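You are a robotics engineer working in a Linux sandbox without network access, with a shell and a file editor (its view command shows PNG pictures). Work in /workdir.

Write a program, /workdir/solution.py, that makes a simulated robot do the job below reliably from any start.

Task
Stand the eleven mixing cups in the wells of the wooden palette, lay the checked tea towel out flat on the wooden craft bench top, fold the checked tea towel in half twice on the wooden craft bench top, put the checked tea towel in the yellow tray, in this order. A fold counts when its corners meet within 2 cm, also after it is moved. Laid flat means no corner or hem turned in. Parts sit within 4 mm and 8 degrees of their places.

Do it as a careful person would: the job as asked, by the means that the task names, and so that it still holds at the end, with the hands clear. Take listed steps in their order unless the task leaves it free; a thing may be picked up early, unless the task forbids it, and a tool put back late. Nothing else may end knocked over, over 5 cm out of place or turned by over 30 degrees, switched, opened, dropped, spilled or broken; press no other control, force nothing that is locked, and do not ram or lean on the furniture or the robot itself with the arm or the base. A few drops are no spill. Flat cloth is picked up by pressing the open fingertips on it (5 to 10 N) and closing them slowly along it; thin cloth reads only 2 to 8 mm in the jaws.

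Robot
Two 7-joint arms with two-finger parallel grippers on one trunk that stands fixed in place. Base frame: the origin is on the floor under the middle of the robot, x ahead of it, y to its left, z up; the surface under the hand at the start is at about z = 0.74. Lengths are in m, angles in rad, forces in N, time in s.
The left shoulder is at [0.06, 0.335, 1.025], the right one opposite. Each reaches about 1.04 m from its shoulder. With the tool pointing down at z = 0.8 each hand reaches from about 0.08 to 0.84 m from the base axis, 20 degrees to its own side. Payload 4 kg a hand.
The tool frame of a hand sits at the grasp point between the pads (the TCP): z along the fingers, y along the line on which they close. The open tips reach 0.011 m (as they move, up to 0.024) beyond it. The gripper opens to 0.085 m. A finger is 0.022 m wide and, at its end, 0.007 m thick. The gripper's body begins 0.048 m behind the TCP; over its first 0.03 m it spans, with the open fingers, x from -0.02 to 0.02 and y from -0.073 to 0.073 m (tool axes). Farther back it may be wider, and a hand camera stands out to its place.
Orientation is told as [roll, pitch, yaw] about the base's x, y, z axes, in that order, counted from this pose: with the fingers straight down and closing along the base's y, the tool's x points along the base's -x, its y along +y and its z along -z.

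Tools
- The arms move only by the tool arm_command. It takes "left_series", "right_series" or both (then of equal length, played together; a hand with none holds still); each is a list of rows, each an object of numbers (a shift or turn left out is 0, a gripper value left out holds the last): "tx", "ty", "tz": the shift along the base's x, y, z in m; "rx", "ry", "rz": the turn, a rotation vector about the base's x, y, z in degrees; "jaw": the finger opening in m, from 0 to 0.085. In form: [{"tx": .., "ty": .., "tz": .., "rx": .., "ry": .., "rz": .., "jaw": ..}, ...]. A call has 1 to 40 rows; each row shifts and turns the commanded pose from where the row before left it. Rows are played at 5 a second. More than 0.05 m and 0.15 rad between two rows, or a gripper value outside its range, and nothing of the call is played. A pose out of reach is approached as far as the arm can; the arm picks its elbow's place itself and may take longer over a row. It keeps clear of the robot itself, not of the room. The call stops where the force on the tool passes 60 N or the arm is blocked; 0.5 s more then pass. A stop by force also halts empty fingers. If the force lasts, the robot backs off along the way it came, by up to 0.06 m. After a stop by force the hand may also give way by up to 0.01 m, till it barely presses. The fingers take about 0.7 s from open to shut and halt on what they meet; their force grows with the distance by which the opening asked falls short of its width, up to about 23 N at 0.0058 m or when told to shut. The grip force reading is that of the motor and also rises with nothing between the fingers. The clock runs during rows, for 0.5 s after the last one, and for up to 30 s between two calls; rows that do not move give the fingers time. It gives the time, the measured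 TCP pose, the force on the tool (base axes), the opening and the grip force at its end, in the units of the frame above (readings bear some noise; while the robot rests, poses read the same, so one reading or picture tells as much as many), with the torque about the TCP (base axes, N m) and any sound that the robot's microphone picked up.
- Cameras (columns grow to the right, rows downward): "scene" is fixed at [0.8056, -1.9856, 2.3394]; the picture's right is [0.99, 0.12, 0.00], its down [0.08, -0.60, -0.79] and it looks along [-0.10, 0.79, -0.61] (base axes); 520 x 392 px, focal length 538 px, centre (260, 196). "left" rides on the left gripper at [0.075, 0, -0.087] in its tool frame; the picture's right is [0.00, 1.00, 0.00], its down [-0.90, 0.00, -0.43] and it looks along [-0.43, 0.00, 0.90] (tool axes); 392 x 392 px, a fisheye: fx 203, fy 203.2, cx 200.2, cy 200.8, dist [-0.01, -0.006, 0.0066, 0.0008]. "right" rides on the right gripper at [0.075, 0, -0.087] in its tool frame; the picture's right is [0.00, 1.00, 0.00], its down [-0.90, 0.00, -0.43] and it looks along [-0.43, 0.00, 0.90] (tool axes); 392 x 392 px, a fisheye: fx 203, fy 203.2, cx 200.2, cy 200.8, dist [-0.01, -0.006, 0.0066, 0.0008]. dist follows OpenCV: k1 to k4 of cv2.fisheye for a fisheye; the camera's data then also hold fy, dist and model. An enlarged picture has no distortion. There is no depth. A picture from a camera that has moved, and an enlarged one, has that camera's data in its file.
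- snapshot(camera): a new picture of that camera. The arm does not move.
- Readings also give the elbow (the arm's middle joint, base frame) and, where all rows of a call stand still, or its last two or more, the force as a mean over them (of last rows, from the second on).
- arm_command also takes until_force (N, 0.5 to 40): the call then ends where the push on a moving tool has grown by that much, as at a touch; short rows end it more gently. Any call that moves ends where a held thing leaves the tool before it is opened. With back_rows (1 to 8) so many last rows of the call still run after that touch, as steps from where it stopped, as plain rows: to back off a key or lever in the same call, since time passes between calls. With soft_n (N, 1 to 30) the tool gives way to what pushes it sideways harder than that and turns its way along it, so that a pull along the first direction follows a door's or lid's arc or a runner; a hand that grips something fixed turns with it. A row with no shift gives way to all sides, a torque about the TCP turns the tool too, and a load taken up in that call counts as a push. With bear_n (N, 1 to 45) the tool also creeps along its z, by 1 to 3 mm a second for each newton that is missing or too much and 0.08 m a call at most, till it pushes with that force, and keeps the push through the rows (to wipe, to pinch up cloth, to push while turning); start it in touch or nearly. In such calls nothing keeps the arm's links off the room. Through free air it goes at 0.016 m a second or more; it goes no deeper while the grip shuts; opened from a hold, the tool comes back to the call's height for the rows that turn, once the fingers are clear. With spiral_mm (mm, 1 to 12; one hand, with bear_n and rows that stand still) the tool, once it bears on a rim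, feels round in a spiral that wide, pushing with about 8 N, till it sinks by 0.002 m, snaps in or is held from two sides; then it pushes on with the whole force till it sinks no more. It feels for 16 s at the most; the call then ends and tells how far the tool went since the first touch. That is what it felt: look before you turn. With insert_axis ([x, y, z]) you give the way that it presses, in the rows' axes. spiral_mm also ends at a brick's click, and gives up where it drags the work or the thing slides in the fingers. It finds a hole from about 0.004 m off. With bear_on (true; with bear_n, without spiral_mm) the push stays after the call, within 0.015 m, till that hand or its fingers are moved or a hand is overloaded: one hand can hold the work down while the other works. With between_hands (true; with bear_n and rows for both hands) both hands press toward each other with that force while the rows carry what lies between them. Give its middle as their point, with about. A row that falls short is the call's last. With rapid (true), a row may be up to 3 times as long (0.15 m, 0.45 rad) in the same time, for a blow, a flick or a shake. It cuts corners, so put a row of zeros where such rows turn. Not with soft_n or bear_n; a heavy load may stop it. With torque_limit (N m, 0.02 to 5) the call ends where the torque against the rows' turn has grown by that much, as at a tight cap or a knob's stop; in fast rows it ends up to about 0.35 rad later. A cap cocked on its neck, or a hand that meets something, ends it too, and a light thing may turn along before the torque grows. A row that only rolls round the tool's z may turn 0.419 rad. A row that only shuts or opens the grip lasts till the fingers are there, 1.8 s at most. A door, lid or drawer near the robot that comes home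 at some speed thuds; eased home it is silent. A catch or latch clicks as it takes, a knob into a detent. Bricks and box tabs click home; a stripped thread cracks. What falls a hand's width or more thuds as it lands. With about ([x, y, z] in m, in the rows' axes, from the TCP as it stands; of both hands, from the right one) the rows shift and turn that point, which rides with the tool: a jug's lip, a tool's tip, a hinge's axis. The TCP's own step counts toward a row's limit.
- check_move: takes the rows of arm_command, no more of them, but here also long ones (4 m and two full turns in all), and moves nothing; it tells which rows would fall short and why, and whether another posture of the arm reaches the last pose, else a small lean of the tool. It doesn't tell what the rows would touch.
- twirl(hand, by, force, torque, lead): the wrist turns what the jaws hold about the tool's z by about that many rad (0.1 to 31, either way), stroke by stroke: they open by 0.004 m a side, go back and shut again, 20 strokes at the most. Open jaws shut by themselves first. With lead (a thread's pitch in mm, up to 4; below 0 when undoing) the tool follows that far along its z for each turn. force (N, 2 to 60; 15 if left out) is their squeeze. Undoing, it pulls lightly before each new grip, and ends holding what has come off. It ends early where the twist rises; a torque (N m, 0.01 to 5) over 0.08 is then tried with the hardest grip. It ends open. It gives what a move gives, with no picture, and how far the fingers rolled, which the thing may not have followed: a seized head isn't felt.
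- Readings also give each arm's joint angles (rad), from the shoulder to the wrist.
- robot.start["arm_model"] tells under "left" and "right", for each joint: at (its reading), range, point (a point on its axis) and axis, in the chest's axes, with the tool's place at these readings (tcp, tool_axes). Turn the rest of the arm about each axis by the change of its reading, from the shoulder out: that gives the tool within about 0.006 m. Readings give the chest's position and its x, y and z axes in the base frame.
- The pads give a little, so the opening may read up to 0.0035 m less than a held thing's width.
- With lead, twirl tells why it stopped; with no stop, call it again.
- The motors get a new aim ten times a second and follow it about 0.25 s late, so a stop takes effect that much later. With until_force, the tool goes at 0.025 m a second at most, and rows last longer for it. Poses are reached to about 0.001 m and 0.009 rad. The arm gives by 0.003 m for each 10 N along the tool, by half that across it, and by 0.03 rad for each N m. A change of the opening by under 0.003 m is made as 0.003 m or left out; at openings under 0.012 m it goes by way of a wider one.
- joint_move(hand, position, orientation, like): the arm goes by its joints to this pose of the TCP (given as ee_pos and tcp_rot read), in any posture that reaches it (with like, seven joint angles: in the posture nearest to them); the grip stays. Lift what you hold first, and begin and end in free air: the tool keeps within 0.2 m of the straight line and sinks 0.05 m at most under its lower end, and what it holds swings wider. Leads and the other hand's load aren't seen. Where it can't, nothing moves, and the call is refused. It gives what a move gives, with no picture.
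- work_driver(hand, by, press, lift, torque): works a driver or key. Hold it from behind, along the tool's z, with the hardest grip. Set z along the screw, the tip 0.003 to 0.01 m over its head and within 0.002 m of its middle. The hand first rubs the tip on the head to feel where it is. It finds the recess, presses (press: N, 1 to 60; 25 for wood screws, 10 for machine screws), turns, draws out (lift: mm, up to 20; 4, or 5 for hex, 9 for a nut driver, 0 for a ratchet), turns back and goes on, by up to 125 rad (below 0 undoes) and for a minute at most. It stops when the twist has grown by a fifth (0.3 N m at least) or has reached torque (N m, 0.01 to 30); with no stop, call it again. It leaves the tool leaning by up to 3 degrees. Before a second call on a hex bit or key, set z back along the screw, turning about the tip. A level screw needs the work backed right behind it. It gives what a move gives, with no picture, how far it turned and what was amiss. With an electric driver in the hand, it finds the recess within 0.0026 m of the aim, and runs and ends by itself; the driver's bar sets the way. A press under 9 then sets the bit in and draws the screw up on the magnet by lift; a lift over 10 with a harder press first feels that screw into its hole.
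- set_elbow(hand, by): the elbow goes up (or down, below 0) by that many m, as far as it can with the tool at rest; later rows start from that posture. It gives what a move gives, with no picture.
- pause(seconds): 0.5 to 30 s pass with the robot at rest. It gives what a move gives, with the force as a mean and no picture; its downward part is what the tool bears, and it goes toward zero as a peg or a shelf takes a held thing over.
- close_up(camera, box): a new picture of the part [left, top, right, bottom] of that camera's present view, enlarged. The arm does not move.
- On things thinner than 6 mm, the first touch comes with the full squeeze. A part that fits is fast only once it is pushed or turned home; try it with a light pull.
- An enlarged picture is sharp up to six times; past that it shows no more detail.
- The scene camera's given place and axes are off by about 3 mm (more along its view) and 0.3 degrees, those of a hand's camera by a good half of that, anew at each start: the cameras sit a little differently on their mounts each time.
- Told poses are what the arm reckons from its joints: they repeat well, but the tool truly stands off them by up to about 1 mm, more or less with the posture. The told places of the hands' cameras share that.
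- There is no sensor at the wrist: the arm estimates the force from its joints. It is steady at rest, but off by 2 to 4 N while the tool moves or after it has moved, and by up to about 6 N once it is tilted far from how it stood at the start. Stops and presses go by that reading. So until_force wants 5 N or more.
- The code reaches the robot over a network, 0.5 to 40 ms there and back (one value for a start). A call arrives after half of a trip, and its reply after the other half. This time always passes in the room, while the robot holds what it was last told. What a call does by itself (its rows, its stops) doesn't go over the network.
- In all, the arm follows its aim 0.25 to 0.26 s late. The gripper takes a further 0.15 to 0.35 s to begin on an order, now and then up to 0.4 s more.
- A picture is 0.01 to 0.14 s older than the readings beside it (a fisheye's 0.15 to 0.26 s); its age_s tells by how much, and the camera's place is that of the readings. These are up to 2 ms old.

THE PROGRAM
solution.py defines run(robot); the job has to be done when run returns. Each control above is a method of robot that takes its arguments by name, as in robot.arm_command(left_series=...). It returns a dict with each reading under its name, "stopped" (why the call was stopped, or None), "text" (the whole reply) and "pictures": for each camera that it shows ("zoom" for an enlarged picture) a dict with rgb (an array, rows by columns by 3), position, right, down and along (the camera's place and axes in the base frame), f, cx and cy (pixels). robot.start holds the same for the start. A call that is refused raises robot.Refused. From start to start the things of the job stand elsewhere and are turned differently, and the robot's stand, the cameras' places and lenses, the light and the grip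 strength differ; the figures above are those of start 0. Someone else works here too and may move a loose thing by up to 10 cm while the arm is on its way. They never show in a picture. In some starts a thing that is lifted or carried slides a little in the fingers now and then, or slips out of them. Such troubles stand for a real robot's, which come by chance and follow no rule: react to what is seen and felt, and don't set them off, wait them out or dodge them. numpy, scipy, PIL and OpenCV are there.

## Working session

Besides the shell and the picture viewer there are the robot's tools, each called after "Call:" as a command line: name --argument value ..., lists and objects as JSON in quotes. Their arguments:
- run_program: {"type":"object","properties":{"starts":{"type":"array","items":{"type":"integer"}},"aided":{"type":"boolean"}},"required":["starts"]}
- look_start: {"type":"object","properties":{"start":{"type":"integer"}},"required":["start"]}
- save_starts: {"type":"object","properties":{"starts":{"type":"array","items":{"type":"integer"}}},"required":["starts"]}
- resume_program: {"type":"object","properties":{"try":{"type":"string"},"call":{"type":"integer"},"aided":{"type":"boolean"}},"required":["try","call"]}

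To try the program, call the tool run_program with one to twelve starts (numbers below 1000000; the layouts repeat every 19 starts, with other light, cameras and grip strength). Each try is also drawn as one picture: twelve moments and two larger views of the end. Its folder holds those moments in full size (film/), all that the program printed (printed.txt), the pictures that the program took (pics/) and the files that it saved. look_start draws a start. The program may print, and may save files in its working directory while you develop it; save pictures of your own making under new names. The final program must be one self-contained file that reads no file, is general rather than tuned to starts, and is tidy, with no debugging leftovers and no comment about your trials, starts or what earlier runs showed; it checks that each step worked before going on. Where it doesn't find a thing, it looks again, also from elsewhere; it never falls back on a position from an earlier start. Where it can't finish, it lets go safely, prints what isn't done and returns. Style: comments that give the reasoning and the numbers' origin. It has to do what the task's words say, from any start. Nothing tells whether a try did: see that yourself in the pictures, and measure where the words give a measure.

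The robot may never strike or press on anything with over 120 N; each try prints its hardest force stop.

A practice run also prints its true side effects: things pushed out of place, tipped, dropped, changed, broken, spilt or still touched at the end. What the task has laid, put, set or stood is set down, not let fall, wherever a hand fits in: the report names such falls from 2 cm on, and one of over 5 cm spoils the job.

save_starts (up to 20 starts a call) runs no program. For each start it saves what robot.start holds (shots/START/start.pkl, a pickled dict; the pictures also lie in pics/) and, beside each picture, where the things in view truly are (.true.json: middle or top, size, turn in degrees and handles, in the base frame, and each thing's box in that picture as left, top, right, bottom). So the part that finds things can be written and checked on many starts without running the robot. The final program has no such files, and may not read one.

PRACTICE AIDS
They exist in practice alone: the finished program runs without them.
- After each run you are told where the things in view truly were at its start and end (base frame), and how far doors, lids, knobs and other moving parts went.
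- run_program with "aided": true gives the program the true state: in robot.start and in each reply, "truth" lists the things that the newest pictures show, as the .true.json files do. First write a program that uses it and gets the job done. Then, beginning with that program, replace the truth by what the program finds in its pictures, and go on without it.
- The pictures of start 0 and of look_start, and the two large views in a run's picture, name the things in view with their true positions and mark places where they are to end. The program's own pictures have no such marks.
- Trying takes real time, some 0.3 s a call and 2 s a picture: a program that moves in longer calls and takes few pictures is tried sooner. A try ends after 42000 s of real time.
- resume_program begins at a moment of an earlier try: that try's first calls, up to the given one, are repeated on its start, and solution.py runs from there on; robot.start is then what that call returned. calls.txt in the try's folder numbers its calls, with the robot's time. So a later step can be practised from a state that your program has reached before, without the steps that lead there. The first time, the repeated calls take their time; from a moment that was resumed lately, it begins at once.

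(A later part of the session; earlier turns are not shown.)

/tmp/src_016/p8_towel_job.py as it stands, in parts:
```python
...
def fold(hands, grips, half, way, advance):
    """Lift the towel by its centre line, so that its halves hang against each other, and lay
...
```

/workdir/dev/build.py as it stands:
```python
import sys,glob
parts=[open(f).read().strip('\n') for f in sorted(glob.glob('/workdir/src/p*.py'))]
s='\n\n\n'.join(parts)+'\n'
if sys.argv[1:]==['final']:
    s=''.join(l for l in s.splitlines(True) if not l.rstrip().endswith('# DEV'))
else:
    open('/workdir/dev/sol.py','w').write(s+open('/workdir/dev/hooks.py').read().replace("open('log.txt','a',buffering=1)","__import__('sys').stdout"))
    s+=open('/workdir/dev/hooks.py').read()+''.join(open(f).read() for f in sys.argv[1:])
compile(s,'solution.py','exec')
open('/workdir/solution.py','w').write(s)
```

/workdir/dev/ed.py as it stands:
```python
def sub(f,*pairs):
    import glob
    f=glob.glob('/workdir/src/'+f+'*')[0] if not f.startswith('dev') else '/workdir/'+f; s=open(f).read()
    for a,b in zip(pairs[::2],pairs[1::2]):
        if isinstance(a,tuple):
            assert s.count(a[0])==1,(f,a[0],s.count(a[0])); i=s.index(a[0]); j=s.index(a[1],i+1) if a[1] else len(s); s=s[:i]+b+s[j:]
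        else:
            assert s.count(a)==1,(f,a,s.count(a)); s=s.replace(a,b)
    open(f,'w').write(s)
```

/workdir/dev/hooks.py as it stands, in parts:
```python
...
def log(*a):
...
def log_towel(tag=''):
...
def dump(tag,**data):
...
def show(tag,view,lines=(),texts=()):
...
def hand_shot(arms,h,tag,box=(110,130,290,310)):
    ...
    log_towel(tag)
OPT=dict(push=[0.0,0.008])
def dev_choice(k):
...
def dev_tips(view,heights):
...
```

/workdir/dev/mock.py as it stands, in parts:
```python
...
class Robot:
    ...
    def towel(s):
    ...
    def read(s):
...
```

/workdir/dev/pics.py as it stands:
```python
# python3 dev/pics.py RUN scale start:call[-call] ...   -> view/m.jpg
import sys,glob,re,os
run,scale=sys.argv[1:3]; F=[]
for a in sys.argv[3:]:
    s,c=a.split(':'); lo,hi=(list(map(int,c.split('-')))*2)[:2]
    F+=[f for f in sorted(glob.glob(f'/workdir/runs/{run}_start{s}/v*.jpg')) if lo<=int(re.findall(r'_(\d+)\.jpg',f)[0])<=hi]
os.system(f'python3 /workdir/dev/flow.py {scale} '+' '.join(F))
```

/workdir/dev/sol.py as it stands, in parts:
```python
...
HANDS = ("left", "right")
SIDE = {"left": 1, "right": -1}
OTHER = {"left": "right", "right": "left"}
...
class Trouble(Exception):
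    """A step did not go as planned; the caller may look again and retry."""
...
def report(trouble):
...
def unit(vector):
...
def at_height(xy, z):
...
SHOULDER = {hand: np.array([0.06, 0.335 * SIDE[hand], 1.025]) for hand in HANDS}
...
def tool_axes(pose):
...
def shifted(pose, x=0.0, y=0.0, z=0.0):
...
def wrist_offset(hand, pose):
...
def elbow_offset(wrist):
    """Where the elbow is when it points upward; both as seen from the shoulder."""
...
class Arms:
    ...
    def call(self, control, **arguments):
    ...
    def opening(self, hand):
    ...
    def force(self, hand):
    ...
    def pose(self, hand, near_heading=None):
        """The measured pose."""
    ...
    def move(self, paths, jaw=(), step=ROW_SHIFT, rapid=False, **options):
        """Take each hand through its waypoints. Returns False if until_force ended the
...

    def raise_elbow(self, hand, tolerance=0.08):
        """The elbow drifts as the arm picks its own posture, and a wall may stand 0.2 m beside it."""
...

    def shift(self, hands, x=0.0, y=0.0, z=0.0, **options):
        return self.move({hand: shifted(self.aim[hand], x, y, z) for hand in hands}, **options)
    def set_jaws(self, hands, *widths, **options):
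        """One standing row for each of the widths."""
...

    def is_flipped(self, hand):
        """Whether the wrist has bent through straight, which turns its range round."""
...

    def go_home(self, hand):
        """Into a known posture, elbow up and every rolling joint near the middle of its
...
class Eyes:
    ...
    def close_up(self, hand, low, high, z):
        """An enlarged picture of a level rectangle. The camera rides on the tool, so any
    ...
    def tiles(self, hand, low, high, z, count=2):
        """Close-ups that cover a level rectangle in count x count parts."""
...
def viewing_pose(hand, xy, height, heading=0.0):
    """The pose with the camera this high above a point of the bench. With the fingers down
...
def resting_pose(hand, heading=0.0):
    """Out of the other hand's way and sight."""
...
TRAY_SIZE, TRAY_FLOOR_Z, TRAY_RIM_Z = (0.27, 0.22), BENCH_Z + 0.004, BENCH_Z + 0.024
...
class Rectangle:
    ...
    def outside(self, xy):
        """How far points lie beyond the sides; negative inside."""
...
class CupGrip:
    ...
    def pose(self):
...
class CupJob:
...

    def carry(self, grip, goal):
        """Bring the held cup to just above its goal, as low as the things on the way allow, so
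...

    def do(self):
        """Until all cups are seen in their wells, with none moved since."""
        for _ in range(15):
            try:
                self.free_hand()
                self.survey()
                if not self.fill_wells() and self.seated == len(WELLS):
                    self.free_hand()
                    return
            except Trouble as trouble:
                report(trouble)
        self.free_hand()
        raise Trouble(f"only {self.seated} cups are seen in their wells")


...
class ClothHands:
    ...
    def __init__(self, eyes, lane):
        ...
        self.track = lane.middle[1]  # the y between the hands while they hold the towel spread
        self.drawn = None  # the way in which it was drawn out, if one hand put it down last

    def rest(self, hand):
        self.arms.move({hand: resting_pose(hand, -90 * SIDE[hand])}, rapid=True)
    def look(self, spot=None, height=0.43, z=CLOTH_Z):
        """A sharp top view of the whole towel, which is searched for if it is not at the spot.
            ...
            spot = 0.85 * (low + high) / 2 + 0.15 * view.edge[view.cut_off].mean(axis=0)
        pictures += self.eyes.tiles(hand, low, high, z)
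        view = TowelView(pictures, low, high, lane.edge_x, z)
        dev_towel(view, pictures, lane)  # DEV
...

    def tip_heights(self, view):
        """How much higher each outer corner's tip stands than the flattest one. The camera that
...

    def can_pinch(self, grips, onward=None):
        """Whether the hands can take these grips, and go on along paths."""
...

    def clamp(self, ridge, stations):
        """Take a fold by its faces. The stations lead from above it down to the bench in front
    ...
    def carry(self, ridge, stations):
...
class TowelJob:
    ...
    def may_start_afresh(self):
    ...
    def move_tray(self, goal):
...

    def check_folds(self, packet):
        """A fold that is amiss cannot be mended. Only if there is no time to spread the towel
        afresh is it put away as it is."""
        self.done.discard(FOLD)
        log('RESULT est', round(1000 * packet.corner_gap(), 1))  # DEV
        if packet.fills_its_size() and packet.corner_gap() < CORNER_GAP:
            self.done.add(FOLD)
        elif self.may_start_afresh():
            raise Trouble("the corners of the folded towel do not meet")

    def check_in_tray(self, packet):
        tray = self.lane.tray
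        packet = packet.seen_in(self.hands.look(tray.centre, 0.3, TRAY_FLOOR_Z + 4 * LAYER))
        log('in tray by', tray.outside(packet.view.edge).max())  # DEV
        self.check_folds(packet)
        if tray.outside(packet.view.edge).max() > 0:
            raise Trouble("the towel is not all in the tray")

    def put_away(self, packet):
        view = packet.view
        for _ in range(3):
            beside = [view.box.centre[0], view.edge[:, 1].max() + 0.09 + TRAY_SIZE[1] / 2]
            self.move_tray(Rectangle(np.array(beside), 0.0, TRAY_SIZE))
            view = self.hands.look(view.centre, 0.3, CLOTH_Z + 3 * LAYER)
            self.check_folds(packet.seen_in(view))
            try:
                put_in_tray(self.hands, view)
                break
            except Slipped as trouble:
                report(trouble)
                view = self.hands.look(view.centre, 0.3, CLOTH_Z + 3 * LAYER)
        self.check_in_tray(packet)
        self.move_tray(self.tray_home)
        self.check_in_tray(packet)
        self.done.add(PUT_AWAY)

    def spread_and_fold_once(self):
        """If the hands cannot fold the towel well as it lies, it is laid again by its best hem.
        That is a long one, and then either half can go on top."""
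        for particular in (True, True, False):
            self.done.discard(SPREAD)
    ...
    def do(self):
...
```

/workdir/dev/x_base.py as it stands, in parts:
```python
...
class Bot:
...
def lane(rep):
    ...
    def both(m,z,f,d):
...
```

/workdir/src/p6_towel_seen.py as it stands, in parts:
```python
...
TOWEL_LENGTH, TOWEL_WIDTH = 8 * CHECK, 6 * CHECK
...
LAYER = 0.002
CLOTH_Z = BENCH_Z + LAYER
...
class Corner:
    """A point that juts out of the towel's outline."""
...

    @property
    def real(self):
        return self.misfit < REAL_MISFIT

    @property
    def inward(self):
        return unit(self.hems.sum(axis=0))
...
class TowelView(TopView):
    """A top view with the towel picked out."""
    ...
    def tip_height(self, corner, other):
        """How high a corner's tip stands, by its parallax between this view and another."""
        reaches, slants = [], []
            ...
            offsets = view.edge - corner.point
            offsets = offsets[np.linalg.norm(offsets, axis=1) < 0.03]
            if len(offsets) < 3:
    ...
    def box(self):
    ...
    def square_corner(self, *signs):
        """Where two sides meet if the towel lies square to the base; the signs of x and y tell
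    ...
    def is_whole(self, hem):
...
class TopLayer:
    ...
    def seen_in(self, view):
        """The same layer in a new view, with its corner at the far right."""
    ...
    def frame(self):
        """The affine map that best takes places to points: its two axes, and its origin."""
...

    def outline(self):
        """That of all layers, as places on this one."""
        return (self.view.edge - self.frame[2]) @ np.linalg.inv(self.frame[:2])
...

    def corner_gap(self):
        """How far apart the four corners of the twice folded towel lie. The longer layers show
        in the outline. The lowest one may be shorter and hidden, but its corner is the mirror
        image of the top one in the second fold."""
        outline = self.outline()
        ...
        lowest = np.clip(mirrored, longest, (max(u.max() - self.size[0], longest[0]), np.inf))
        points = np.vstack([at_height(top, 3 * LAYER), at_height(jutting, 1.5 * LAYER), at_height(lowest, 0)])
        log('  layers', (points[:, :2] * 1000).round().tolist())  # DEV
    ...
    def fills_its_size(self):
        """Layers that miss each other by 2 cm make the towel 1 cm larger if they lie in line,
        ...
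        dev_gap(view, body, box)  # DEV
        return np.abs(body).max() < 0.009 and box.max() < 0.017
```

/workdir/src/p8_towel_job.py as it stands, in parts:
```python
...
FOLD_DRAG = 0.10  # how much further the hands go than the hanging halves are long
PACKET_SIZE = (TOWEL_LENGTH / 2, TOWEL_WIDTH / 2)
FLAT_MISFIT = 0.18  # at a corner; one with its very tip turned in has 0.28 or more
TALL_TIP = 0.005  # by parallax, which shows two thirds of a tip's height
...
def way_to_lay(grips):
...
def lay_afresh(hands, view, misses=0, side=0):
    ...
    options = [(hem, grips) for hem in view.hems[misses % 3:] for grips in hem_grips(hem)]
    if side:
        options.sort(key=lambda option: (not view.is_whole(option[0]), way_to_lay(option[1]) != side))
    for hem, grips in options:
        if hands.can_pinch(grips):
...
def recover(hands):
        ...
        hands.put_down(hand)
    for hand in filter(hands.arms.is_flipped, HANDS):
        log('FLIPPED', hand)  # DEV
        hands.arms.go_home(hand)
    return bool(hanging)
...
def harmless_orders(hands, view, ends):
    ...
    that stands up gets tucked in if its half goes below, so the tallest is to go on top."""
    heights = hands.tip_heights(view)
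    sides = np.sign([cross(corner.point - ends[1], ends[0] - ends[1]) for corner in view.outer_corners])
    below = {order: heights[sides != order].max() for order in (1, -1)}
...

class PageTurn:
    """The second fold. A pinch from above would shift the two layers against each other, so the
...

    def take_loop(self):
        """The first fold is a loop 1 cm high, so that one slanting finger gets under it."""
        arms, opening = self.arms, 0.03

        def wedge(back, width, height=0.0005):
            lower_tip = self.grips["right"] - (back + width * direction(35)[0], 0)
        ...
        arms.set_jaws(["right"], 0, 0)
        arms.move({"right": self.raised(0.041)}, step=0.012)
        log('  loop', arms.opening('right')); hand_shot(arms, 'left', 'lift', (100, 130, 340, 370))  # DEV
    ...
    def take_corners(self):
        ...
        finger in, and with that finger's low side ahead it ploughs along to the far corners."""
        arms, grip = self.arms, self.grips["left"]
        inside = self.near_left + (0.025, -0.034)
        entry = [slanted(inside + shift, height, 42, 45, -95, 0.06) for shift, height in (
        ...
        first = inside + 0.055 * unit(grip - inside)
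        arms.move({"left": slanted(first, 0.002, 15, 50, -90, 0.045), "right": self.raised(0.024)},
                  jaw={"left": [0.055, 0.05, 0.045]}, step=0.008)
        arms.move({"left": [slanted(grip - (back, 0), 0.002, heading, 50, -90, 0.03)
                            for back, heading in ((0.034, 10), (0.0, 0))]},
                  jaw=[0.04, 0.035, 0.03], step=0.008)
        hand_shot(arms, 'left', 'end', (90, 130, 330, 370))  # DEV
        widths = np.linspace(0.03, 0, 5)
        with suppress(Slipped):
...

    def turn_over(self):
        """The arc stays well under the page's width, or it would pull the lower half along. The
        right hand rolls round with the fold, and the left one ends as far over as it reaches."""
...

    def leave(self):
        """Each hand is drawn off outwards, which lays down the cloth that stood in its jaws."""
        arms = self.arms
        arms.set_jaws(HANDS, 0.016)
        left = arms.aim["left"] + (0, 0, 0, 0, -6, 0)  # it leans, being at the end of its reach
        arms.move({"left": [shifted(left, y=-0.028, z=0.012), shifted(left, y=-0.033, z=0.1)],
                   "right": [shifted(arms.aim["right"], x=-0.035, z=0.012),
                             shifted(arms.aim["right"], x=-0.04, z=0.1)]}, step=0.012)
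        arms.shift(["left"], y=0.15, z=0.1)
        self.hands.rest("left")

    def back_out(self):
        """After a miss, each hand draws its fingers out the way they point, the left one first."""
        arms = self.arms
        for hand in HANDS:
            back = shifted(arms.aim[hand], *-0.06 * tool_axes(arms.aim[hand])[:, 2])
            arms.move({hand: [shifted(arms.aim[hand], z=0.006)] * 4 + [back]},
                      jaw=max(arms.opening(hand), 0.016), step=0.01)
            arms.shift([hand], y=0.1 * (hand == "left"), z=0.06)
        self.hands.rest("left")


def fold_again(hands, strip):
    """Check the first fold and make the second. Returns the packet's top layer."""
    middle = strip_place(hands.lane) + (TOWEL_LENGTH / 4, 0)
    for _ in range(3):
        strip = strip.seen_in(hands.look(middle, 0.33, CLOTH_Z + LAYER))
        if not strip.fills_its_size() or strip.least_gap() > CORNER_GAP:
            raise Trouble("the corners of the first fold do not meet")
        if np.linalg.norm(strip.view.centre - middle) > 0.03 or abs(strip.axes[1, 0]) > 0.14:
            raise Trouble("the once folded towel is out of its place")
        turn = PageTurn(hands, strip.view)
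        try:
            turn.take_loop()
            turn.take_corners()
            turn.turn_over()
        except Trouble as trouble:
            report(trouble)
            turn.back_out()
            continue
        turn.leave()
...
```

```bash
cd /workdir && python3 dev/pics.py 081 1.0 717:630-630 717:1463-1476 715:426-428 722:380-380 && awk '{n=substr($1,2)+0; if(n>=1450&&n<=1477) print}' runs/081_start717/log.txt | grep -E "TRUE|look|press" | cut -c1-200; awk '{n=substr($1,2)+0; if(n>=410&&n<=432) print}' runs/081_start715/log.txt | cut -c1-200 | tail -8; ls runs/081_start722/pics | awk -F_ '$1>=376 && $1<=392' | tr '\n' ' '; sed -n 378,392p runs/081_start722/calls.txt | cut -c1-200
```

```text
(702, 1715, 3)
[1463 1902s 6125r] look [([0.384, -0.213], 0, 0.09), ([0.675, -0.215], 1, 0.14), ([0.677, 0.181], 2, 0.15), ([0.411, 0.181], 1, 0.4)] hems [5.5, 8.0, 8.0, 6.0, 6.0, 7.5]
[1463 1902s 6125r]   TRUE  [[0.676, 0.18, 0.741], [0.676, -0.213, 0.741], [0.385, -0.212, 0.747], [0.412, 0.159, 0.753]] 0.99 0.753
[1476 1915s 6149r] look [([0.441, -0.21], 0, 0.07), ([0.734, -0.206], 1, 0.1), ([0.732, 0.189], 2, 0.15), ([0.467, 0.184], 1, 0.41)] hems [8.0, 5.5, 8.0, 6.0, 6.0, 7.5]
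[1476 1915s 6149r]   TRUE  [[0.731, 0.188, 0.741], [0.734, -0.205, 0.741], [0.442, -0.209, 0.746], [0.467, 0.161, 0.753]] 0.97 0.753
[416 546s 1416r]   TRUE carried [[0.711, -0.188, 0.781], [0.68, -0.185, 0.773], [0.691, 0.103, 0.772], [0.693, 0.099, 0.772]] 0.1 0.97
[417 550s 1443r]   tips [array([0.4025, 0.0686, 0.7581]), array([ 0.4017, -0.1478,  0.7586])] [0.0021, 0.0021]
[417 550s 1443r]   TRUE carried [[0.577, -0.189, 0.753], [0.571, -0.187, 0.741], [0.564, 0.109, 0.742], [0.582, 0.102, 0.742]] 0.48 0.774
[426 558s 1459r] look [([0.581, -0.192], 2, 0.08), ([0.387, 0.115], 0, 0.14), ([0.382, -0.191], 1, 0.15), ([0.584, 0.104], 1, 0.16)] hems [6.0, 6.0, 4.0, 6.0, 4.0, 4.0, 6.0, 4.0]
[426 558s 1459r]   TRUE  [[0.576, -0.188, 0.754], [0.571, -0.187, 0.741], [0.564, 0.109, 0.742], [0.582, 0.102, 0.742]] 0.51 0.77
[426 558s 1459r] RESULT [14. 19.] share 0.521 body [5. 5.] box [ 7. 18.]
[426 558s 1459r] TROUBLE the corners of the first fold do not meet
[430 565s 1465r] yellow tray Rectangle(centre=array([0.5281, 0.3782]), angle=0.0, size=(0.267, 0.2175))
376_right.json 376_right.png 377_zoom.json 377_zoom.png 378_zoom.json 378_zoom.png 379_zoom.json 379_zoom.png 380_zoom.json 380_zoom.png 389_right.json 389_right.png 390_zoom.json 390_zoom.png 391_zoom.json 391_zoom.png 392_zoom.json 392_zoom.png 378 499.9 s close_up
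379 499.9 s close_up
380 500.0 s close_up
381 503.0 s arm_command
382 504.3 s pause
383 504.3 s close_up
384 506.0 s arm_command
385 507.2 s pause
386 507.3 s close_up
387 508.9 s arm_command
388 510.2 s pause
389 510.2 s close_up
390 513.5 s arm_command
391 516.2 s arm_command
392 517.4 s pause
```

View /workdir/view/m.jpg

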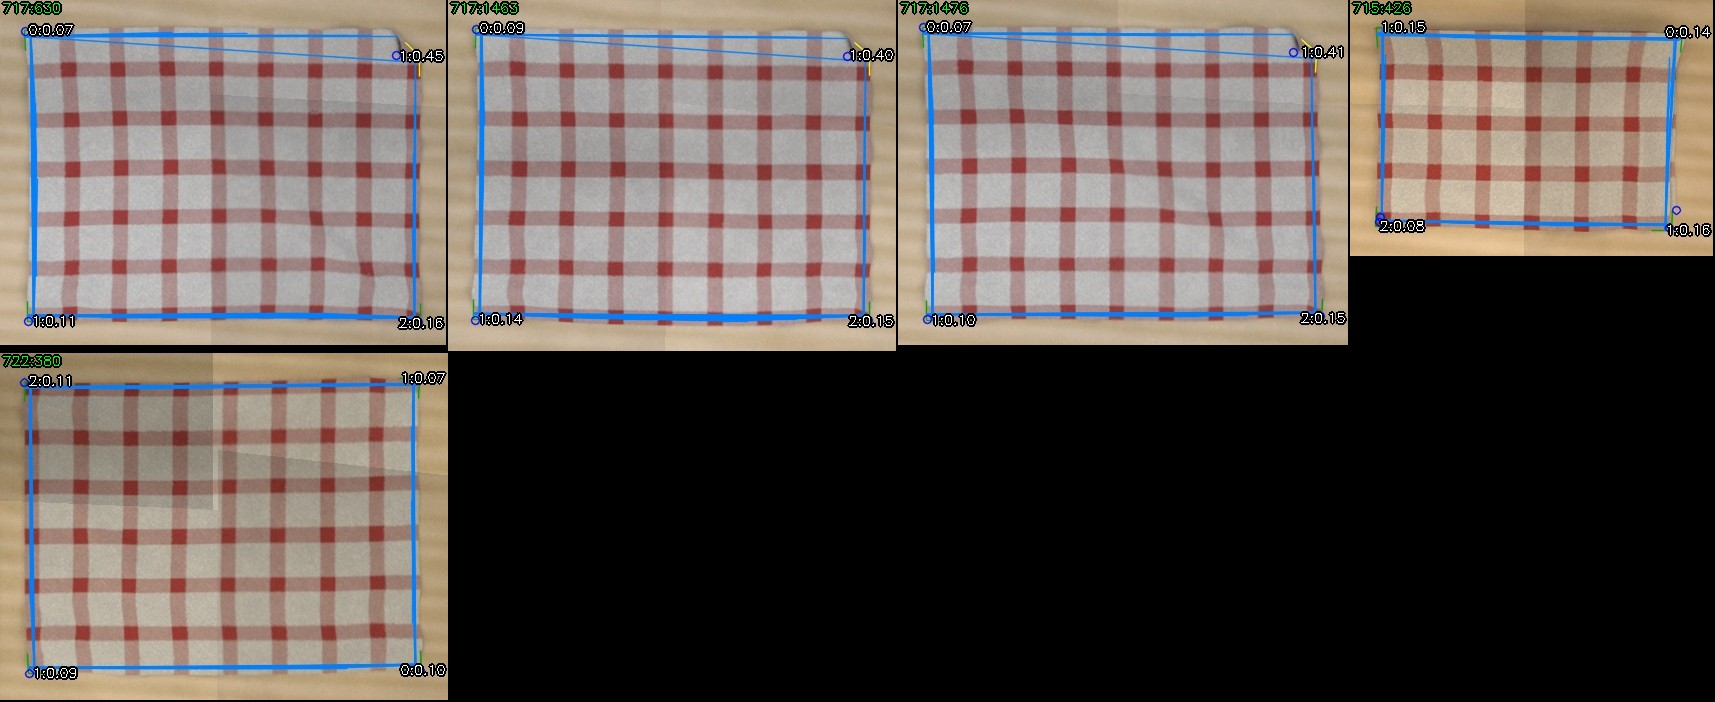

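```bash
cd /workdir && python3 dev/pics.py 081 1.5 715:934-934 715:979-979 718:1072-1072 725:994-994 725:1228-1228 720:1121-1121 724:714-714 716:574-574 717:468-468; grep -h -E "^\[(934|979) " runs/081_start715/log.txt | grep layers;  grep -h -E "^\[1072 " runs/081_start718/log.txt | grep -E "layers|RESULT"; grep -h -E "^\[(677|678) " runs/081_start717/log.txt | cut -c1-260; cat dev/t_est5.py | head -40; ls /tmp/*.pkl
```

```text
(797, 1591, 3)
[934 1339s 4353r]   layers [[2.0, 2.0], [-3.0, -1.0], [-2.0, -3.0], [-2.0, -3.0], [-4.0, 10.0]]
[934 1339s 4353r]   layers [[2.0, 2.0], [-3.0, -1.0], [-2.0, -3.0], [-2.0, -3.0], [-4.0, 10.0]]
[979 1398s 4517r]   layers [[2.0, 2.0], [-6.0, -7.0], [-5.0, -9.0], [-5.0, -9.0], [-6.0, 2.0]]
[979 1398s 4517r]   layers [[2.0, 2.0], [-6.0, -7.0], [-5.0, -9.0], [-5.0, -9.0], [-6.0, 2.0]]
[1072 1573s 5123r]   layers [[2.0, 2.0], [5.0, -14.0], [7.0, -19.0], [7.0, -19.0], [0.0, 20.0]]
[1072 1573s 5123r] RESULT est 39.7
[1072 1573s 5123r] RESULT [ 8. 12. 15.] share 0.249 body [-2.  2.] box [6. 8.]
[1072 1573s 5123r]   layers [[2.0, 2.0], [5.0, -14.0], [7.0, -19.0], [7.0, -19.0], [0.0, 20.0]]
[677 920s 2972r]   !! check_move  left hand would fall short: row 3 (row 3: the arm would meet the other arm; short by 0.024 m and 0.07 rad; another posture of the arm reaches the last pose)
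[678 920s 2973r]   !! check_move  left hand would fall short: row 3 (row 3: the arm would meet the other arm; short by 0.024 m and 0.07 rad; another posture of the arm reaches the last pose)
import sys,pickle,os; sys.path.insert(0,'/workdir/dev')
import numpy as np, sol as so
so.log=lambda *a:None; so.dev_gap=lambda *a:None
f=lambda v:'('+' '.join('%3d'%round(q) for q in v)+')'
def affine(L):
    places=np.array(list(so.itertools.product(*(np.linspace(0.04,side-0.04,round(side/so.CHECK)) for side in L.size))))
    pts=np.array([L.find(p) for p in places]); return np.linalg.lstsq(so.at_height(places,1),pts,rcond=None)[0]
if not os.path.exists('/tmp/est5.pkl'):
    R=pickle.load(open('/tmp/est2_074.pkl','rb')); D=[]
    for r in R:
        for k,(L,(view,C)) in enumerate(zip(r['P'],r['packets'])):
            if k==0:
                L=min((so.replace(L,stripes=np.array(st)) for st in so.itertools.product((1,-1),repeat=2)),key=lambda L:np.linalg.norm(affine(L)[2]*1000-C[0,:2])); st=L.stripes
            L=so.replace(L,stripes=st); M=affine(L)
            D.append(dict(name=r['name']+'/%d'%k,uv=L.outline()*1000,T=(C[:,:2]/1000-M[2])@np.linalg.inv(M[:2])*1000,C=C,fills=L.fills_its_size()))
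    pickle.dump(D,open('/tmp/est5.pkl','wb'))
D=pickle.load(open('/tmp/est5.pkl','rb'))
def est(uv,ang=20,loop=8,z=6,show=False):
    u,v=uv.T
    on=(v>0.75*146.4)&(u>15)&(u<150); slope,width=np.polyfit(u[on],v[on],1)
    out=[uv[np.argmin(uv@so.direction(a))] for a in(ang,45,90-ang)]
    longest=np.array((u[v<40].min(),v[u<40].min()))+1.5
    low=np.clip((slope*293,2*width-293+loop),longest,(max(u.max()-195.2,longest[0]),np.inf))
    P=[(1.5,1.5,z)]+[(*p,z/2) for p in out]+[(*low,0)]
    P=np.array(P); g=np.linalg.norm(P[:,None]-P,axis=-1).max()
    if show: return g,P[1:,:2]
    return g
if __name__=='__main__':
    for d in D:
        if d['name'][-1] in '13': continue
        C=d['C']; g,P=est(d['uv'],show=True)
        print(d['name'],'%2.0f/%2.0f est %2.0f'%(np.linalg.norm(C[:,None]-C,axis=-1).max(),np.linalg.norm(C[:,None,:2]-C[:,:2],axis=-1).max(),g),d['fills'],''.join(map(f,d['T'])),' seen',''.join(map(f,P)))
    for ang in(10,15,20,25,30):
      for loop in(6,8,10):
        E=np.array([(est(d['uv'],ang,loop),np.linalg.norm(d['C'][:,None]-d['C'],axis=-1).max()) for d in D if d['name'][:7] not in('706@644','706@101','708@747','708@363')])
        e=E[:,0]-E[:,1]; print(ang,loop,'mean %.1f sd %.1f'%(e.mean(),e.std()))
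/tmp/est2_074.pkl
/tmp/est5.pkl
/tmp/est_074.pkl
/tmp/packets.pkl
```

View /workdir/view/m.jpg

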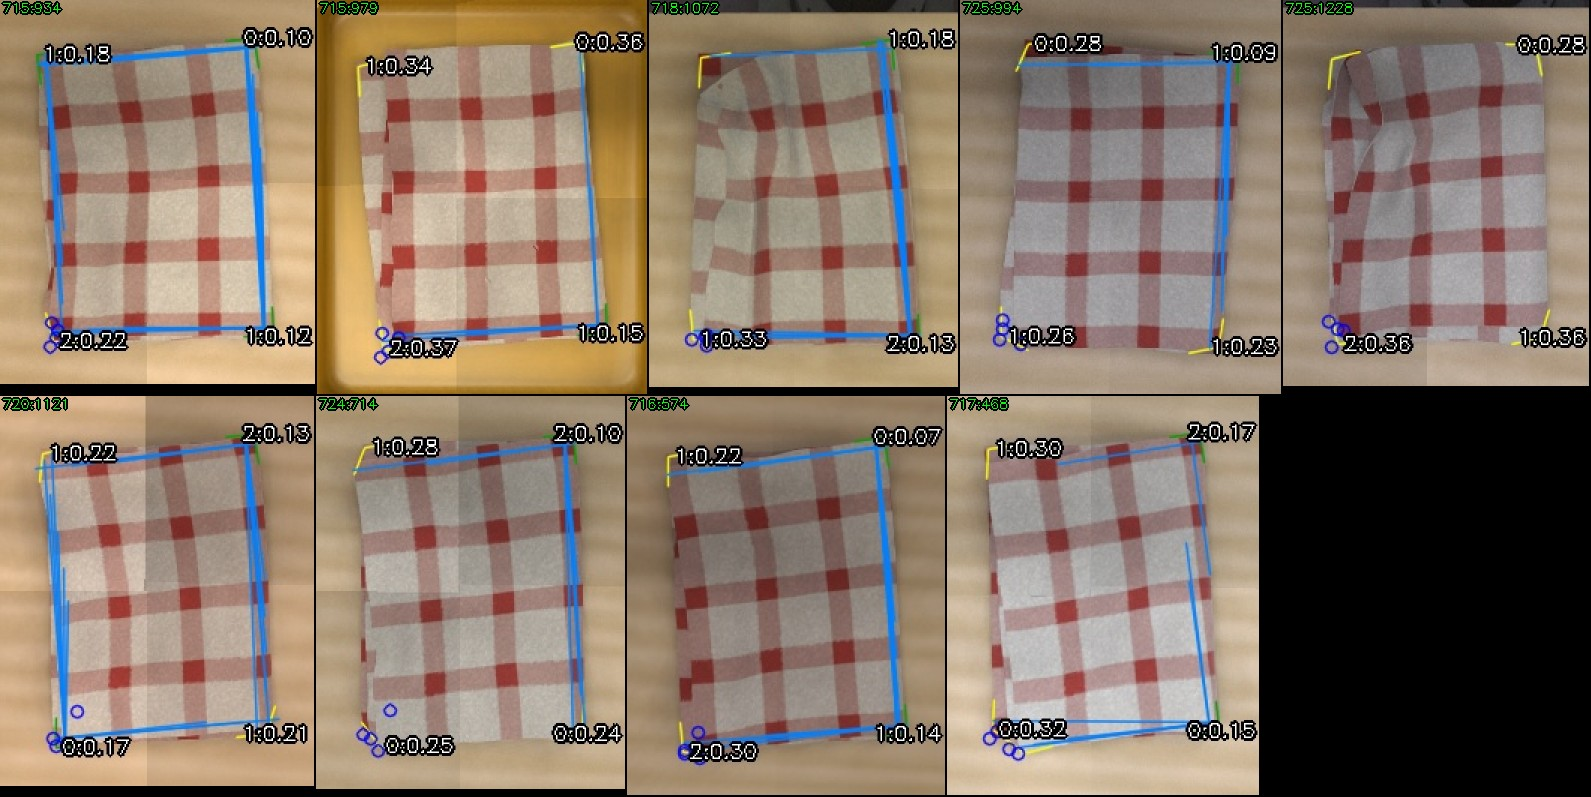

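```bash
cd /workdir && cp -r src src_bak22 && python3 - <<'E'
import sys; sys.path.insert(0,'dev')
from ed import sub
# ---- arms
sub('p1',('    def raise_elbow(self','    def shift(self'),'''    def elbow_drift(self, hand):
        """The elbow drifts as the arm picks its own posture, and a wall may stand 0.2 m beside it."""
        upright = SHOULDER[hand] + elbow_offset(wrist_offset(hand, self.pose(hand)))
        return np.linalg.norm(self.readings[f"{hand}_elbow"] - upright)

    def raise_elbow(self, hand, tolerance=0.08):
        if self.elbow_drift(hand) > tolerance:
            log('  elbow', hand, self.elbow_drift(hand))  # DEV
            self.call("set_elbow", hand=hand, by=0.1)

''',
('    def is_flipped(self','    def go_home'),'''    def is_contorted(self, hand):
        """Whether the wrist has bent through straight, which turns its range round, or the elbow
        is so far down that the shoulder may be at the end of its range."""
        return np.cos(self.readings[f"{hand}_joint angles"][4]) < -0.5 or self.elbow_drift(hand) > 0.15

''')
# ---- seeing
sub('p6',
'''        """How high a corner's tip stands, by its parallax between this view and another."""''',
'''        """How high a corner's tip stands over the plane, by its parallax between this view and another."""''',
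"offsets = offsets[np.linalg.norm(offsets, axis=1) < 0.03]","offsets = offsets[np.linalg.norm(offsets, axis=1) < 0.04]",
'''    def outline(self):
        """That of all layers, as places on this one."""''','''    @property
    def corner(self):
        return Corner(self.frame[2], self.axes, tuple(self.stripes), 0.0)

    def outline(self):
        """That of all layers, as places on this one."""''',
"    def corner_gap(self):","    def corner_gap(self, height):",
'''        image of the top one in the second fold."""''','''        image of the top one in the second fold. The top one is at a height over it."""''',
"at_height(top, 3 * LAYER), at_height(jutting, 1.5 * LAYER)","at_height(top, height), at_height(jutting, 1.5 * LAYER)",
"box.max() < 0.017","box.max() < 0.022")
# ---- hands
sub('p7',
'''        self.drawn = None  # the way in which it was drawn out, if one hand put it down last
''','''        self.drawn = None  # the way in which it was drawn out, if one hand put it down last
        self.looking = None  # the hand whose camera took the last view
''',
'''        pictures += self.eyes.tiles(hand, low, high, z)
''','''        self.looking = hand
        pictures += self.eyes.tiles(hand, low, high, z)
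''',
('    def tip_heights(self','    def can_pinch'),'''    def tip_height(self, view, corner, spot, height):
        """How high a corner's tip stands over the plane of the last view, or 0 if that does not
        show. The same camera looks at it again, from this high above another spot."""
        hand, low, high = self.looking, corner.point - 0.11, corner.point + 0.11
        aside = shifted(resting_pose(OTHER[hand], 90 * SIDE[hand]), y=-0.03 * SIDE[hand], z=0.05)
        self.arms.move({hand: viewing_pose(hand, spot, height, -90 * SIDE[hand]), OTHER[hand]: aside}, rapid=True)
        picture = self.eyes.close_up(hand, low, high, view.z)
        dump('tip', picture=picture, low=low, high=high, corner=corner.point, inward=corner.inward, z=view.z)  # DEV
        try:
            return view.tip_height(corner, TowelView([picture], low, high, self.lane.edge_x, view.z))
        except OutOfSight:
            log('  NO TIP')  # DEV
            return 0.0

''',
('    def clamp(self','    def carry(self'),'')
# ---- job
sub('p8',
'''    if side:
        options.sort(key=lambda option: (not view.is_whole(option[0]), way_to_lay(option[1]) != side))
''','''    if side:  # else a short hem turns the towel by a quarter, and then a long one can go either way
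        options.sort(key=lambda option: (not view.is_whole(option[0]),
                                         (way_to_lay(option[1]) != side) * option[0].length))
''',
'''    for hand in filter(hands.arms.is_flipped, HANDS):
        log('FLIPPED', hand)  # DEV
''','''    for hand in filter(hands.arms.is_contorted, HANDS):
        log('FLIPPED', hand)  # DEV
        with suppress(Trouble):
            hands.arms.shift([hand], z=0.08)
''',
'''    heights = hands.tip_heights(view)
''','''    heights = np.array([hands.tip_height(view, corner, corner.point, 0.25) for corner in view.outer_corners])
    dev_tips(view, heights)  # DEV
    heights -= heights.min()
''',
('class PageTurn:','    def take_loop'),'''class EdgeHold:
    """Both hands at the left edge of the folded towel. A pinch from above would shift its layers
    against each other, so they take it by its faces."""

    def __init__(self, hands, view, depth, thickness):
        self.hands, self.arms, self.thickness = hands, hands.arms, thickness
        self.near_left, self.far_left = view.square_corner(-1, 1), view.square_corner(1, 1)
        self.grips = {"left": self.far_left + (-0.026, -depth), "right": self.near_left + (0.028, -0.024)}

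    def raised(self, gap):
        """The right hand's pose with the near left corner this far off the bench."""
        return slanted(self.grips["right"] - (0.008, 0), gap + self.thickness, 90, 35, 0)

''',
'''        arms, opening = self.arms, 0.03

        def wedge(back, width, height=0.0005):''','''        arms, opening = self.arms, 0.03

        def wedge(back, width, height=0.0005):''',
"self.raised(0.041)","self.raised(0.031)",
'''        arms, grip = self.arms, self.grips["left"]
''','''        arms, grip, opening = self.arms, self.grips["left"], 0.02 + self.thickness
''',
"self.raised(0.024)","self.raised(0.014)",
'''[slanted(grip - (back, 0), 0.002, heading, 50, -90, 0.03)''','''[slanted(grip - (back, 0), 0.002, heading, 50, -90, opening)''',
"jaw=[0.04, 0.035, 0.03], step=0.008)","jaw=np.linspace(0.045, opening, 4)[1:], step=0.008)",
"widths = np.linspace(0.03, 0, 5)","widths = np.linspace(opening, 0, 5)",
'''    def turn_over(self):
''','''    def leave(self, opening, left_path):
        """Each hand is drawn off outwards, which lays down the cloth that stood in its jaws. The
        right one opens wide on its way, since a loop springs open and may stay caught."""
        arms, right = self.arms, self.arms.aim["right"]
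        arms.set_jaws(HANDS, opening)
        arms.move({"left": left_path, "right": self.right_way_out(right)}, jaw={"right": 0.04}, step=0.012)
        hand_shot(arms, 'right', 'left', (60, 80, 340, 360)); log_towel('left')  # DEV

    def back_out(self):
        """After a miss, each hand draws its fingers out the way they point, the left one first."""
        arms = self.arms
        for hand in HANDS:
            lifted = shifted(arms.aim[hand], z=0.012)
            back = shifted(lifted, *-0.06 * tool_axes(lifted)[:, 2])
            arms.move({hand: [lifted] * 4 + [back]}, jaw=max(arms.opening(hand), 0.03), step=0.01)
            arms.shift([hand], y=0.1 * (hand == "left"), z=0.06)
        self.hands.rest("left")


class PageTurn(EdgeHold):
    """The second fold: the strip's left half is turned over like a page."""

    def __init__(self, hands, view):
        super().__init__(hands, view, 0.034, 0.01)
        # The grips' mirror images, less what the cloth gains as it falls out of the jaws.
        self.goals = {"left": view.square_corner(1, -1) + (-0.029, 0.044),
                      "right": view.square_corner(-1, -1) + (0.017, 0.030)}
        # The edge is taut once the hands are 5 mm further apart than their grips were.
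        taut = self.goals["left"][0] - (self.grips["left"] - self.grips["right"])[0] - 0.005
        self.goals["right"][0] = max(self.goals["right"][0], taut)
        log('== fold 2', self.near_left, self.far_left, view.square_corner(-1, -1), view.square_corner(1, -1))  # DEV

    def turn_over(self):
''')
s=open('src/p8_towel_job.py').read()
i=s.index('    def leave(self):\n'); j=s.index('def fold_again(')
s=s[:i]+'''    def leave(self):
        """Each hand is drawn off outwards, which lays down the cloth that stood in its jaws. The
        right one opens wide on its way, since the loop springs open and may stay caught."""
        arms = self.arms
        arms.set_jaws(HANDS, 0.016)
        left = arms.aim["left"] + (0, 0, 0, 0, -6, 0)  # it leans, being at the end of its reach
        arms.move({"left": [shifted(left, y=-0.028, z=0.012), shifted(left, y=-0.033, z=0.1)],
                   "right": [shifted(arms.aim["right"], x=-0.047, z=0.012),
                             shifted(arms.aim["right"], x=-0.052, z=0.1)]}, jaw={"right": 0.04}, step=0.012)
        hand_shot(arms, 'right', 'left', (60, 80, 340, 360)); log_towel('left')  # DEV
        arms.shift(["left"], y=0.15, z=0.1)
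        self.hands.rest("left")


class Carry(EdgeHold):
    """The folded towel is drawn low over the rim of the tray, which stands next to it: if it
    hung, its hems would curl under as they land."""

    def __init__(self, hands, view):
        # The last fold is two loops in one another, 2 cm high, and the jaws must get past both.
        super().__init__(hands, view, dev_choice('depth'), 0.02)
        # The right hand needs room to draw off, and the left edge gains as it falls out of the jaws.
        self.shift = hands.lane.tray.centre - view.box.centre + (0.006, -0.008)
        log('== carry')  # DEV

    def draw(self):
        length, way = np.linalg.norm(self.shift), unit(self.shift)
        paths = {hand: [] for hand in HANDS}
        for distance, height, left_lean, right_lean in (
                (0.015, 0.025, 35, 35), (0.06, 0.05, 15, 30), (length - 0.08, 0.05, 0, 25),
                (length - 0.02, 0.03, -10, 15), (length, 0.019, -15, 10)):
            left, right = (self.grips[hand] + distance * way for hand in HANDS)
            paths["left"].append(slanted(left, height, 0, left_lean, -90))
            paths["right"].append(slanted(right, height + 0.005, 90, right_lean, 0))
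        self.arms.move({h: p[:3] for h, p in paths.items()}, step=0.02); paths = {h: p[3:] for h, p in paths.items()}  # DEV
        hand_shot(self.arms, 'left', 'over', (60, 80, 340, 360)); hand_shot(self.arms, 'right', 'over', (60, 80, 340, 360)); log('  drawn', [self.arms.opening(h) for h in HANDS], [self.arms.force(h) for h in HANDS]); log_towel('over')  # DEV
        self.arms.move(paths, step=0.02)
        log_towel('laid')  # DEV

    def leave(self):
        """Each hand is drawn off outwards, and is above the rim before it gets there."""
        left, right = (self.arms.aim[hand] for hand in HANDS)
        self.arms.set_jaws(HANDS, 0.035)
        self.arms.move({"left": [shifted(left, y=0.04, z=0.025), shifted(left, y=0.06, z=0.09)],
                        "right": [shifted(right, x=-0.035, z=0.022), shifted(right, x=-0.05, z=0.09)]}, step=0.015)
        hand_shot(self.arms, 'right', 'left', (60, 80, 340, 360))  # DEV
        self.arms.shift(["right"], y=-0.2, z=0.05)


'''+s[j:]
i=s.index('    def leave(self, opening, left_path)'); j=s.index('    def back_out(self)')
s=s[:i]+s[j:]
i=s.index('        turn = PageTurn(hands, strip.view)')
s=s[:i]+'''        if PageTurn(hands, strip.view).do():
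            # The corner that is now on top is the one diagonally opposite to the strip's.
            packet = replace(strip, stripes=-strip.stripes, size=strip.size / (1, 2))
            return packet.seen_in(hands.look(middle - (0, TOWEL_WIDTH / 4), 0.3, PACKET_Z))
    raise Trouble("the hands do not get hold of the folded edge")
'''
s=s.replace("    def turn_over(self):","    def move(self):").replace("    def draw(self):","    def move(self):")
s=s.replace('''    def raised(self, gap):''','''    def do(self):
        """Take the edge, move it and leave it; returns whether the hands kept hold of it."""
        try:
            self.take_loop()
            self.take_corners()
            self.move()
        except Trouble as trouble:
            report(trouble)
            self.back_out()
            return False
        self.leave()
        return True

    def raised(self, gap):''')
s=s.replace("PACKET_SIZE = (TOWEL_LENGTH / 2, TOWEL_WIDTH / 2)\n","PACKET_Z = CLOTH_Z + 3 * LAYER\n")
open('src/p8_towel_job.py','w').write(s)
sub('p9',('    def check_folds(self','    def spread_and_fold_once'),'''    def check_folds(self, packet):
        """A fold that is amiss cannot be mended. Only if there is no time to spread the towel
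        afresh is it put away as it is."""
        self.done.discard(FOLD)
        # Seen aslant from behind, a tip that stands up juts out beyond the layers below it.
        corner = packet.corner
        standing = self.hands.tip_height(packet.view, corner, corner.point + (0.2, 0.05) @ corner.hems, 0.2)
        gap = packet.corner_gap(3 * LAYER + max(standing, 0))
        log('RESULT standing', round(1000 * standing, 1), 'flat', round(1000 * packet.corner_gap(3 * LAYER), 1), 'est', round(1000 * gap, 1))  # DEV
        if DEV.get('lenient'): gap = 0 if packet.corner_gap(3 * LAYER) < 0.035 else gap  # DEV
        if packet.fills_its_size() and gap < CORNER_GAP:
            self.done.add(FOLD)
        elif self.may_start_afresh():
            raise Trouble("the corners of the folded towel do not meet")

    def look_in_tray(self):
        tray = self.lane.tray
        view = self.hands.look(tray.centre, 0.3, TRAY_FLOOR_Z + 4 * LAYER)
        log('in tray by', tray.outside(view.edge).max(), view.box.centre - tray.centre)  # DEV
        if tray.outside(view.edge).max() > 0:
            raise Trouble("the towel is not all in the tray")
        return view

    def put_away(self, packet):
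        for _ in range(3):
            # The slanting left hand needs 0.12 m between the towel and the tray.
            view = packet.view
            beside = [view.box.centre[0], view.edge[:, 1].max() + 0.12 + TRAY_SIZE[1] / 2]
            self.move_tray(Rectangle(np.array(beside), 0.0, TRAY_SIZE))
            packet = packet.seen_in(self.hands.look(view.centre, 0.3, PACKET_Z))
            if Carry(self.hands, packet.view).do():
                break
            packet = packet.seen_in(self.hands.look(view.centre, 0.3, PACKET_Z))
            self.check_folds(packet)
        self.check_folds(packet.seen_in(self.look_in_tray()))
        self.move_tray(self.tray_home)
        self.look_in_tray()
        self.done.add(PUT_AWAY)

''')
sub('dev/hooks.py',"OPT=dict(push=[0.0,0.008])","OPT=dict(depth=[0.04,0.05])")
E
cat dev/y7.py; python3 dev/build.py dev/y7.py && sed -n '/^class EdgeHold/,/^class PageTurn/p' src/p8*; cat src/p3*| sed -n '/^def find_tray/,$p'
```

```text
# towel only on the layouts with no cup in the lane (starts >= 600), else the whole job
_run=run
def run(robot):
    import traceback
    DEV['budget']=BUDGET
    try:
        if START>=600 and START%19 in (1,2,4,5,6,8,9,11,16,18):
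            eyes=Eyes(Arms(robot))
            for h in HANDS[::-1]: eyes.arms.go_home(h); eyes.balance(h)
            eyes.arms.move({"left": resting_pose("left")}, rapid=True)
            board,view=find_board(eyes)
            DEV['towel']=TowelJob(eyes,board,near_edge(view),set()); DEV['towel'].do()
        else: _run(robot)
        log('DONE')
    except OutOfTime: log('END budget')
    except Exception: log('CRASH',traceback.format_exc()); raise
BUDGET=3200
class EdgeHold:
    """Both hands at the left edge of the folded towel. A pinch from above would shift its layers
    against each other, so they take it by its faces."""

    def __init__(self, hands, view, depth, thickness):
        self.hands, self.arms, self.thickness = hands, hands.arms, thickness
        self.near_left, self.far_left = view.square_corner(-1, 1), view.square_corner(1, 1)
        self.grips = {"left": self.far_left + (-0.026, -depth), "right": self.near_left + (0.028, -0.024)}

    def do(self):
        """Take the edge, move it and leave it; returns whether the hands kept hold of it."""
        try:
            self.take_loop()
            self.take_corners()
            self.move()
        except Trouble as trouble:
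            report(trouble)
            self.back_out()
            return False
        self.leave()
        return True

    def raised(self, gap):
        """The right hand's pose with the near left corner this far off the bench."""
        return slanted(self.grips["right"] - (0.008, 0), gap + self.thickness, 90, 35, 0)

    def take_loop(self):
        """The first fold is a loop 1 cm high, so that one slanting finger gets under it."""
        arms, opening = self.arms, 0.03

        def wedge(back, width, height=0.0005):
            lower_tip = self.grips["right"] - (back + width * direction(35)[0], 0)
            return slanted(lower_tip, height, 90, 35, 0, width)

        waiting = slanted(self.near_left + (0.12, 0.06), 0.07, 20, 40, -90, 0.06)
        arms.move({"left": waiting, "right": wedge(0.016, opening, 0.06)},
                  jaw={"left": 0.06, "right": opening}, rapid=True)
        arms.raise_elbow("left", 0.025)  # the slanting hand brings it further out than any other step
        arms.move({"right": [wedge(0.016, opening), wedge(0, opening)]}, step=0.008)
        for width in (0.6 * opening, 0.2 * opening):  # the lower finger stays on the bench
            with suppress(Slipped):  # a loop that gives way in the jaws may be told as lost
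                arms.move({"right": wedge(0, width + 0.0024)}, jaw=width)
        arms.set_jaws(["right"], 0, 0)
        arms.move({"right": self.raised(0.031)}, step=0.012)
        log('  loop', arms.opening('right')); hand_shot(arms, 'left', 'lift', (100, 130, 340, 370))  # DEV
        self.hands.check_hold(0.0013, ["right"])

    def take_corners(self):
        """Only right below the other hand is the edge off the bench. There the left hand puts a
        finger in, and with that finger's low side ahead it ploughs along to the far corners."""
        arms, grip, opening = self.arms, self.grips["left"], 0.02 + self.thickness
        inside = self.near_left + (0.025, -0.034)
        entry = [slanted(inside + shift, height, 42, 45, -95, 0.06) for shift, height in (
            ((0.03, 0.074), 0.03), ((0.004, 0.046), 0.002), ((0.0, 0.0), 0.002))]
        arms.move({"left": entry[:2]}, step=0.02)
        arms.move({"left": entry[2]}, step=0.01)
        hand_shot(arms, 'left', 'in', (90, 130, 330, 370)); log('  in', arms.force('left'), arms.force('right'))  # DEV
        first = inside + 0.055 * unit(grip - inside)
        arms.move({"left": slanted(first, 0.002, 15, 50, -90, 0.045), "right": self.raised(0.014)},
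                  jaw={"left": [0.055, 0.05, 0.045]}, step=0.008)
        arms.move({"left": [slanted(grip - (back, 0), 0.002, heading, 50, -90, opening)
                            for back, heading in ((0.034, 10), (0.0, 0))]},
                  jaw=np.linspace(0.045, opening, 4)[1:], step=0.008)
        hand_shot(arms, 'left', 'end', (90, 130, 330, 370))  # DEV
        widths = np.linspace(opening, 0, 5)
        with suppress(Slipped):
            arms.move({"left": [slanted(grip, 0.002, 0, 50, -90, width) for width in widths]}, jaw=widths[1:])
        arms.set_jaws(["left"], 0)
        hand_shot(arms, 'left', 'shut', (90, 130, 330, 370)); log('  corners', [arms.opening(h) for h in HANDS]); log_towel()  # DEV
        self.hands.check_hold(0.0013, HANDS)

    def back_out(self):
        """After a miss, each hand draws its fingers out the way they point, the left one first."""
        arms = self.arms
        for hand in HANDS:
            lifted = shifted(arms.aim[hand], z=0.012)
            back = shifted(lifted, *-0.06 * tool_axes(lifted)[:, 2])
            arms.move({hand: [lifted] * 4 + [back]}, jaw=max(arms.opening(hand), 0.03), step=0.01)
            arms.shift([hand], y=0.1 * (hand == "left"), z=0.06)
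        self.hands.rest("left")


class PageTurn(EdgeHold):
def find_tray(eyes, near=None):
    return find_rectangle(eyes, "left", "yellow tray", tray_mask, TRAY_SIZE, TRAY_RIM_Z, near)


def near_edge(view):
    """The least x of the bench top in a view; the floor before it is grey."""
    wood = view.seen & (view.yellowness > WOOD_COLOUR[1] / 2) & (view.redness > 0.03)
    xy = view.at_level(view.xy[opened(wood, 0.006 / view.cell)], BENCH_Z)
    return np.percentile(xy[:, 0], 0.5)


def follow_tray(eyes, tray):
    """Where the tray is now, from as much of it as the left hand sees from where it stands:
    somebody may have moved it while the arm was on its way."""
    view = TopView([eyes.snapshot("left")], tray.centre - 0.3, tray.centre + 0.3, TRAY_RIM_Z, 0.003)
    uncovered = view.seen & (view.yellowness > WOOD_COLOUR[1] - 0.05)
    xy, yellow = view.xy[uncovered], view.yellowness[uncovered] > TRAY_YELLOWNESS
    before = np.array([*tray.centre, tray.angle])

    def agreement(fit):
        inside = np.clip(0.5 - Rectangle(fit[:2], fit[2], TRAY_SIZE).outside(xy) / 0.01, 0, 1)
        # What the picture does not decide stays as it was.
        return -np.abs(inside - yellow).sum() - np.abs(fit - before) @ [1000, 1000, 2]

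    fit = climb(agreement, before, [0.03, 0.03, 5])
    log('follow tray', fit - before)  # DEV
    return Rectangle(fit[:2], fit[2], TRAY_SIZE) if np.linalg.norm(fit[:2] - tray.centre) > 0.012 else tray


def wall_grip(tray):
    """The pose that holds the tray by the middle of its right-hand wall, which is 3 mm thick."""
    leftward, breadth = tray.leftward
    wall = tray.centre - (breadth / 2 - 0.002) * leftward
    return tool_pose(at_height(wall, TRAY_FLOOR_Z + 0.009), bearing(leftward) - 90, offset=SHUT_TIP)


def slide_tray(eyes, tray, goal):
    """Slide the tray on to the rectangle `goal`, and return where it is then seen."""
    arms = eyes.arms
    for _ in range(5):
        grip = wall_grip(tray)
        if np.linalg.norm(tray.centre - goal.centre) < 0.012 and abs(grip - wall_grip(goal))[3] < 4:
            return tray
        arms.move({"left": shifted(grip, z=0.07)}, jaw=0.024, rapid=True)
        if follow_tray(eyes, tray) is tray:
            arms.move({"left": shifted(grip, z=0.02)})
            if arms.move({"left": grip}, until_force=10):
                arms.set_jaws(["left"], 0, 0, 0)
                if 0.001 < arms.opening("left") < 0.006:
                    arms.move({"left": wall_grip(goal)}, step=0.02)
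                arms.set_jaws(["left"], 0.02)
        arms.shift(["left"], z=0.07)
        tray, _ = find_tray(eyes, goal.centre)
    raise Trouble("the tray did not slide to where it should")
```

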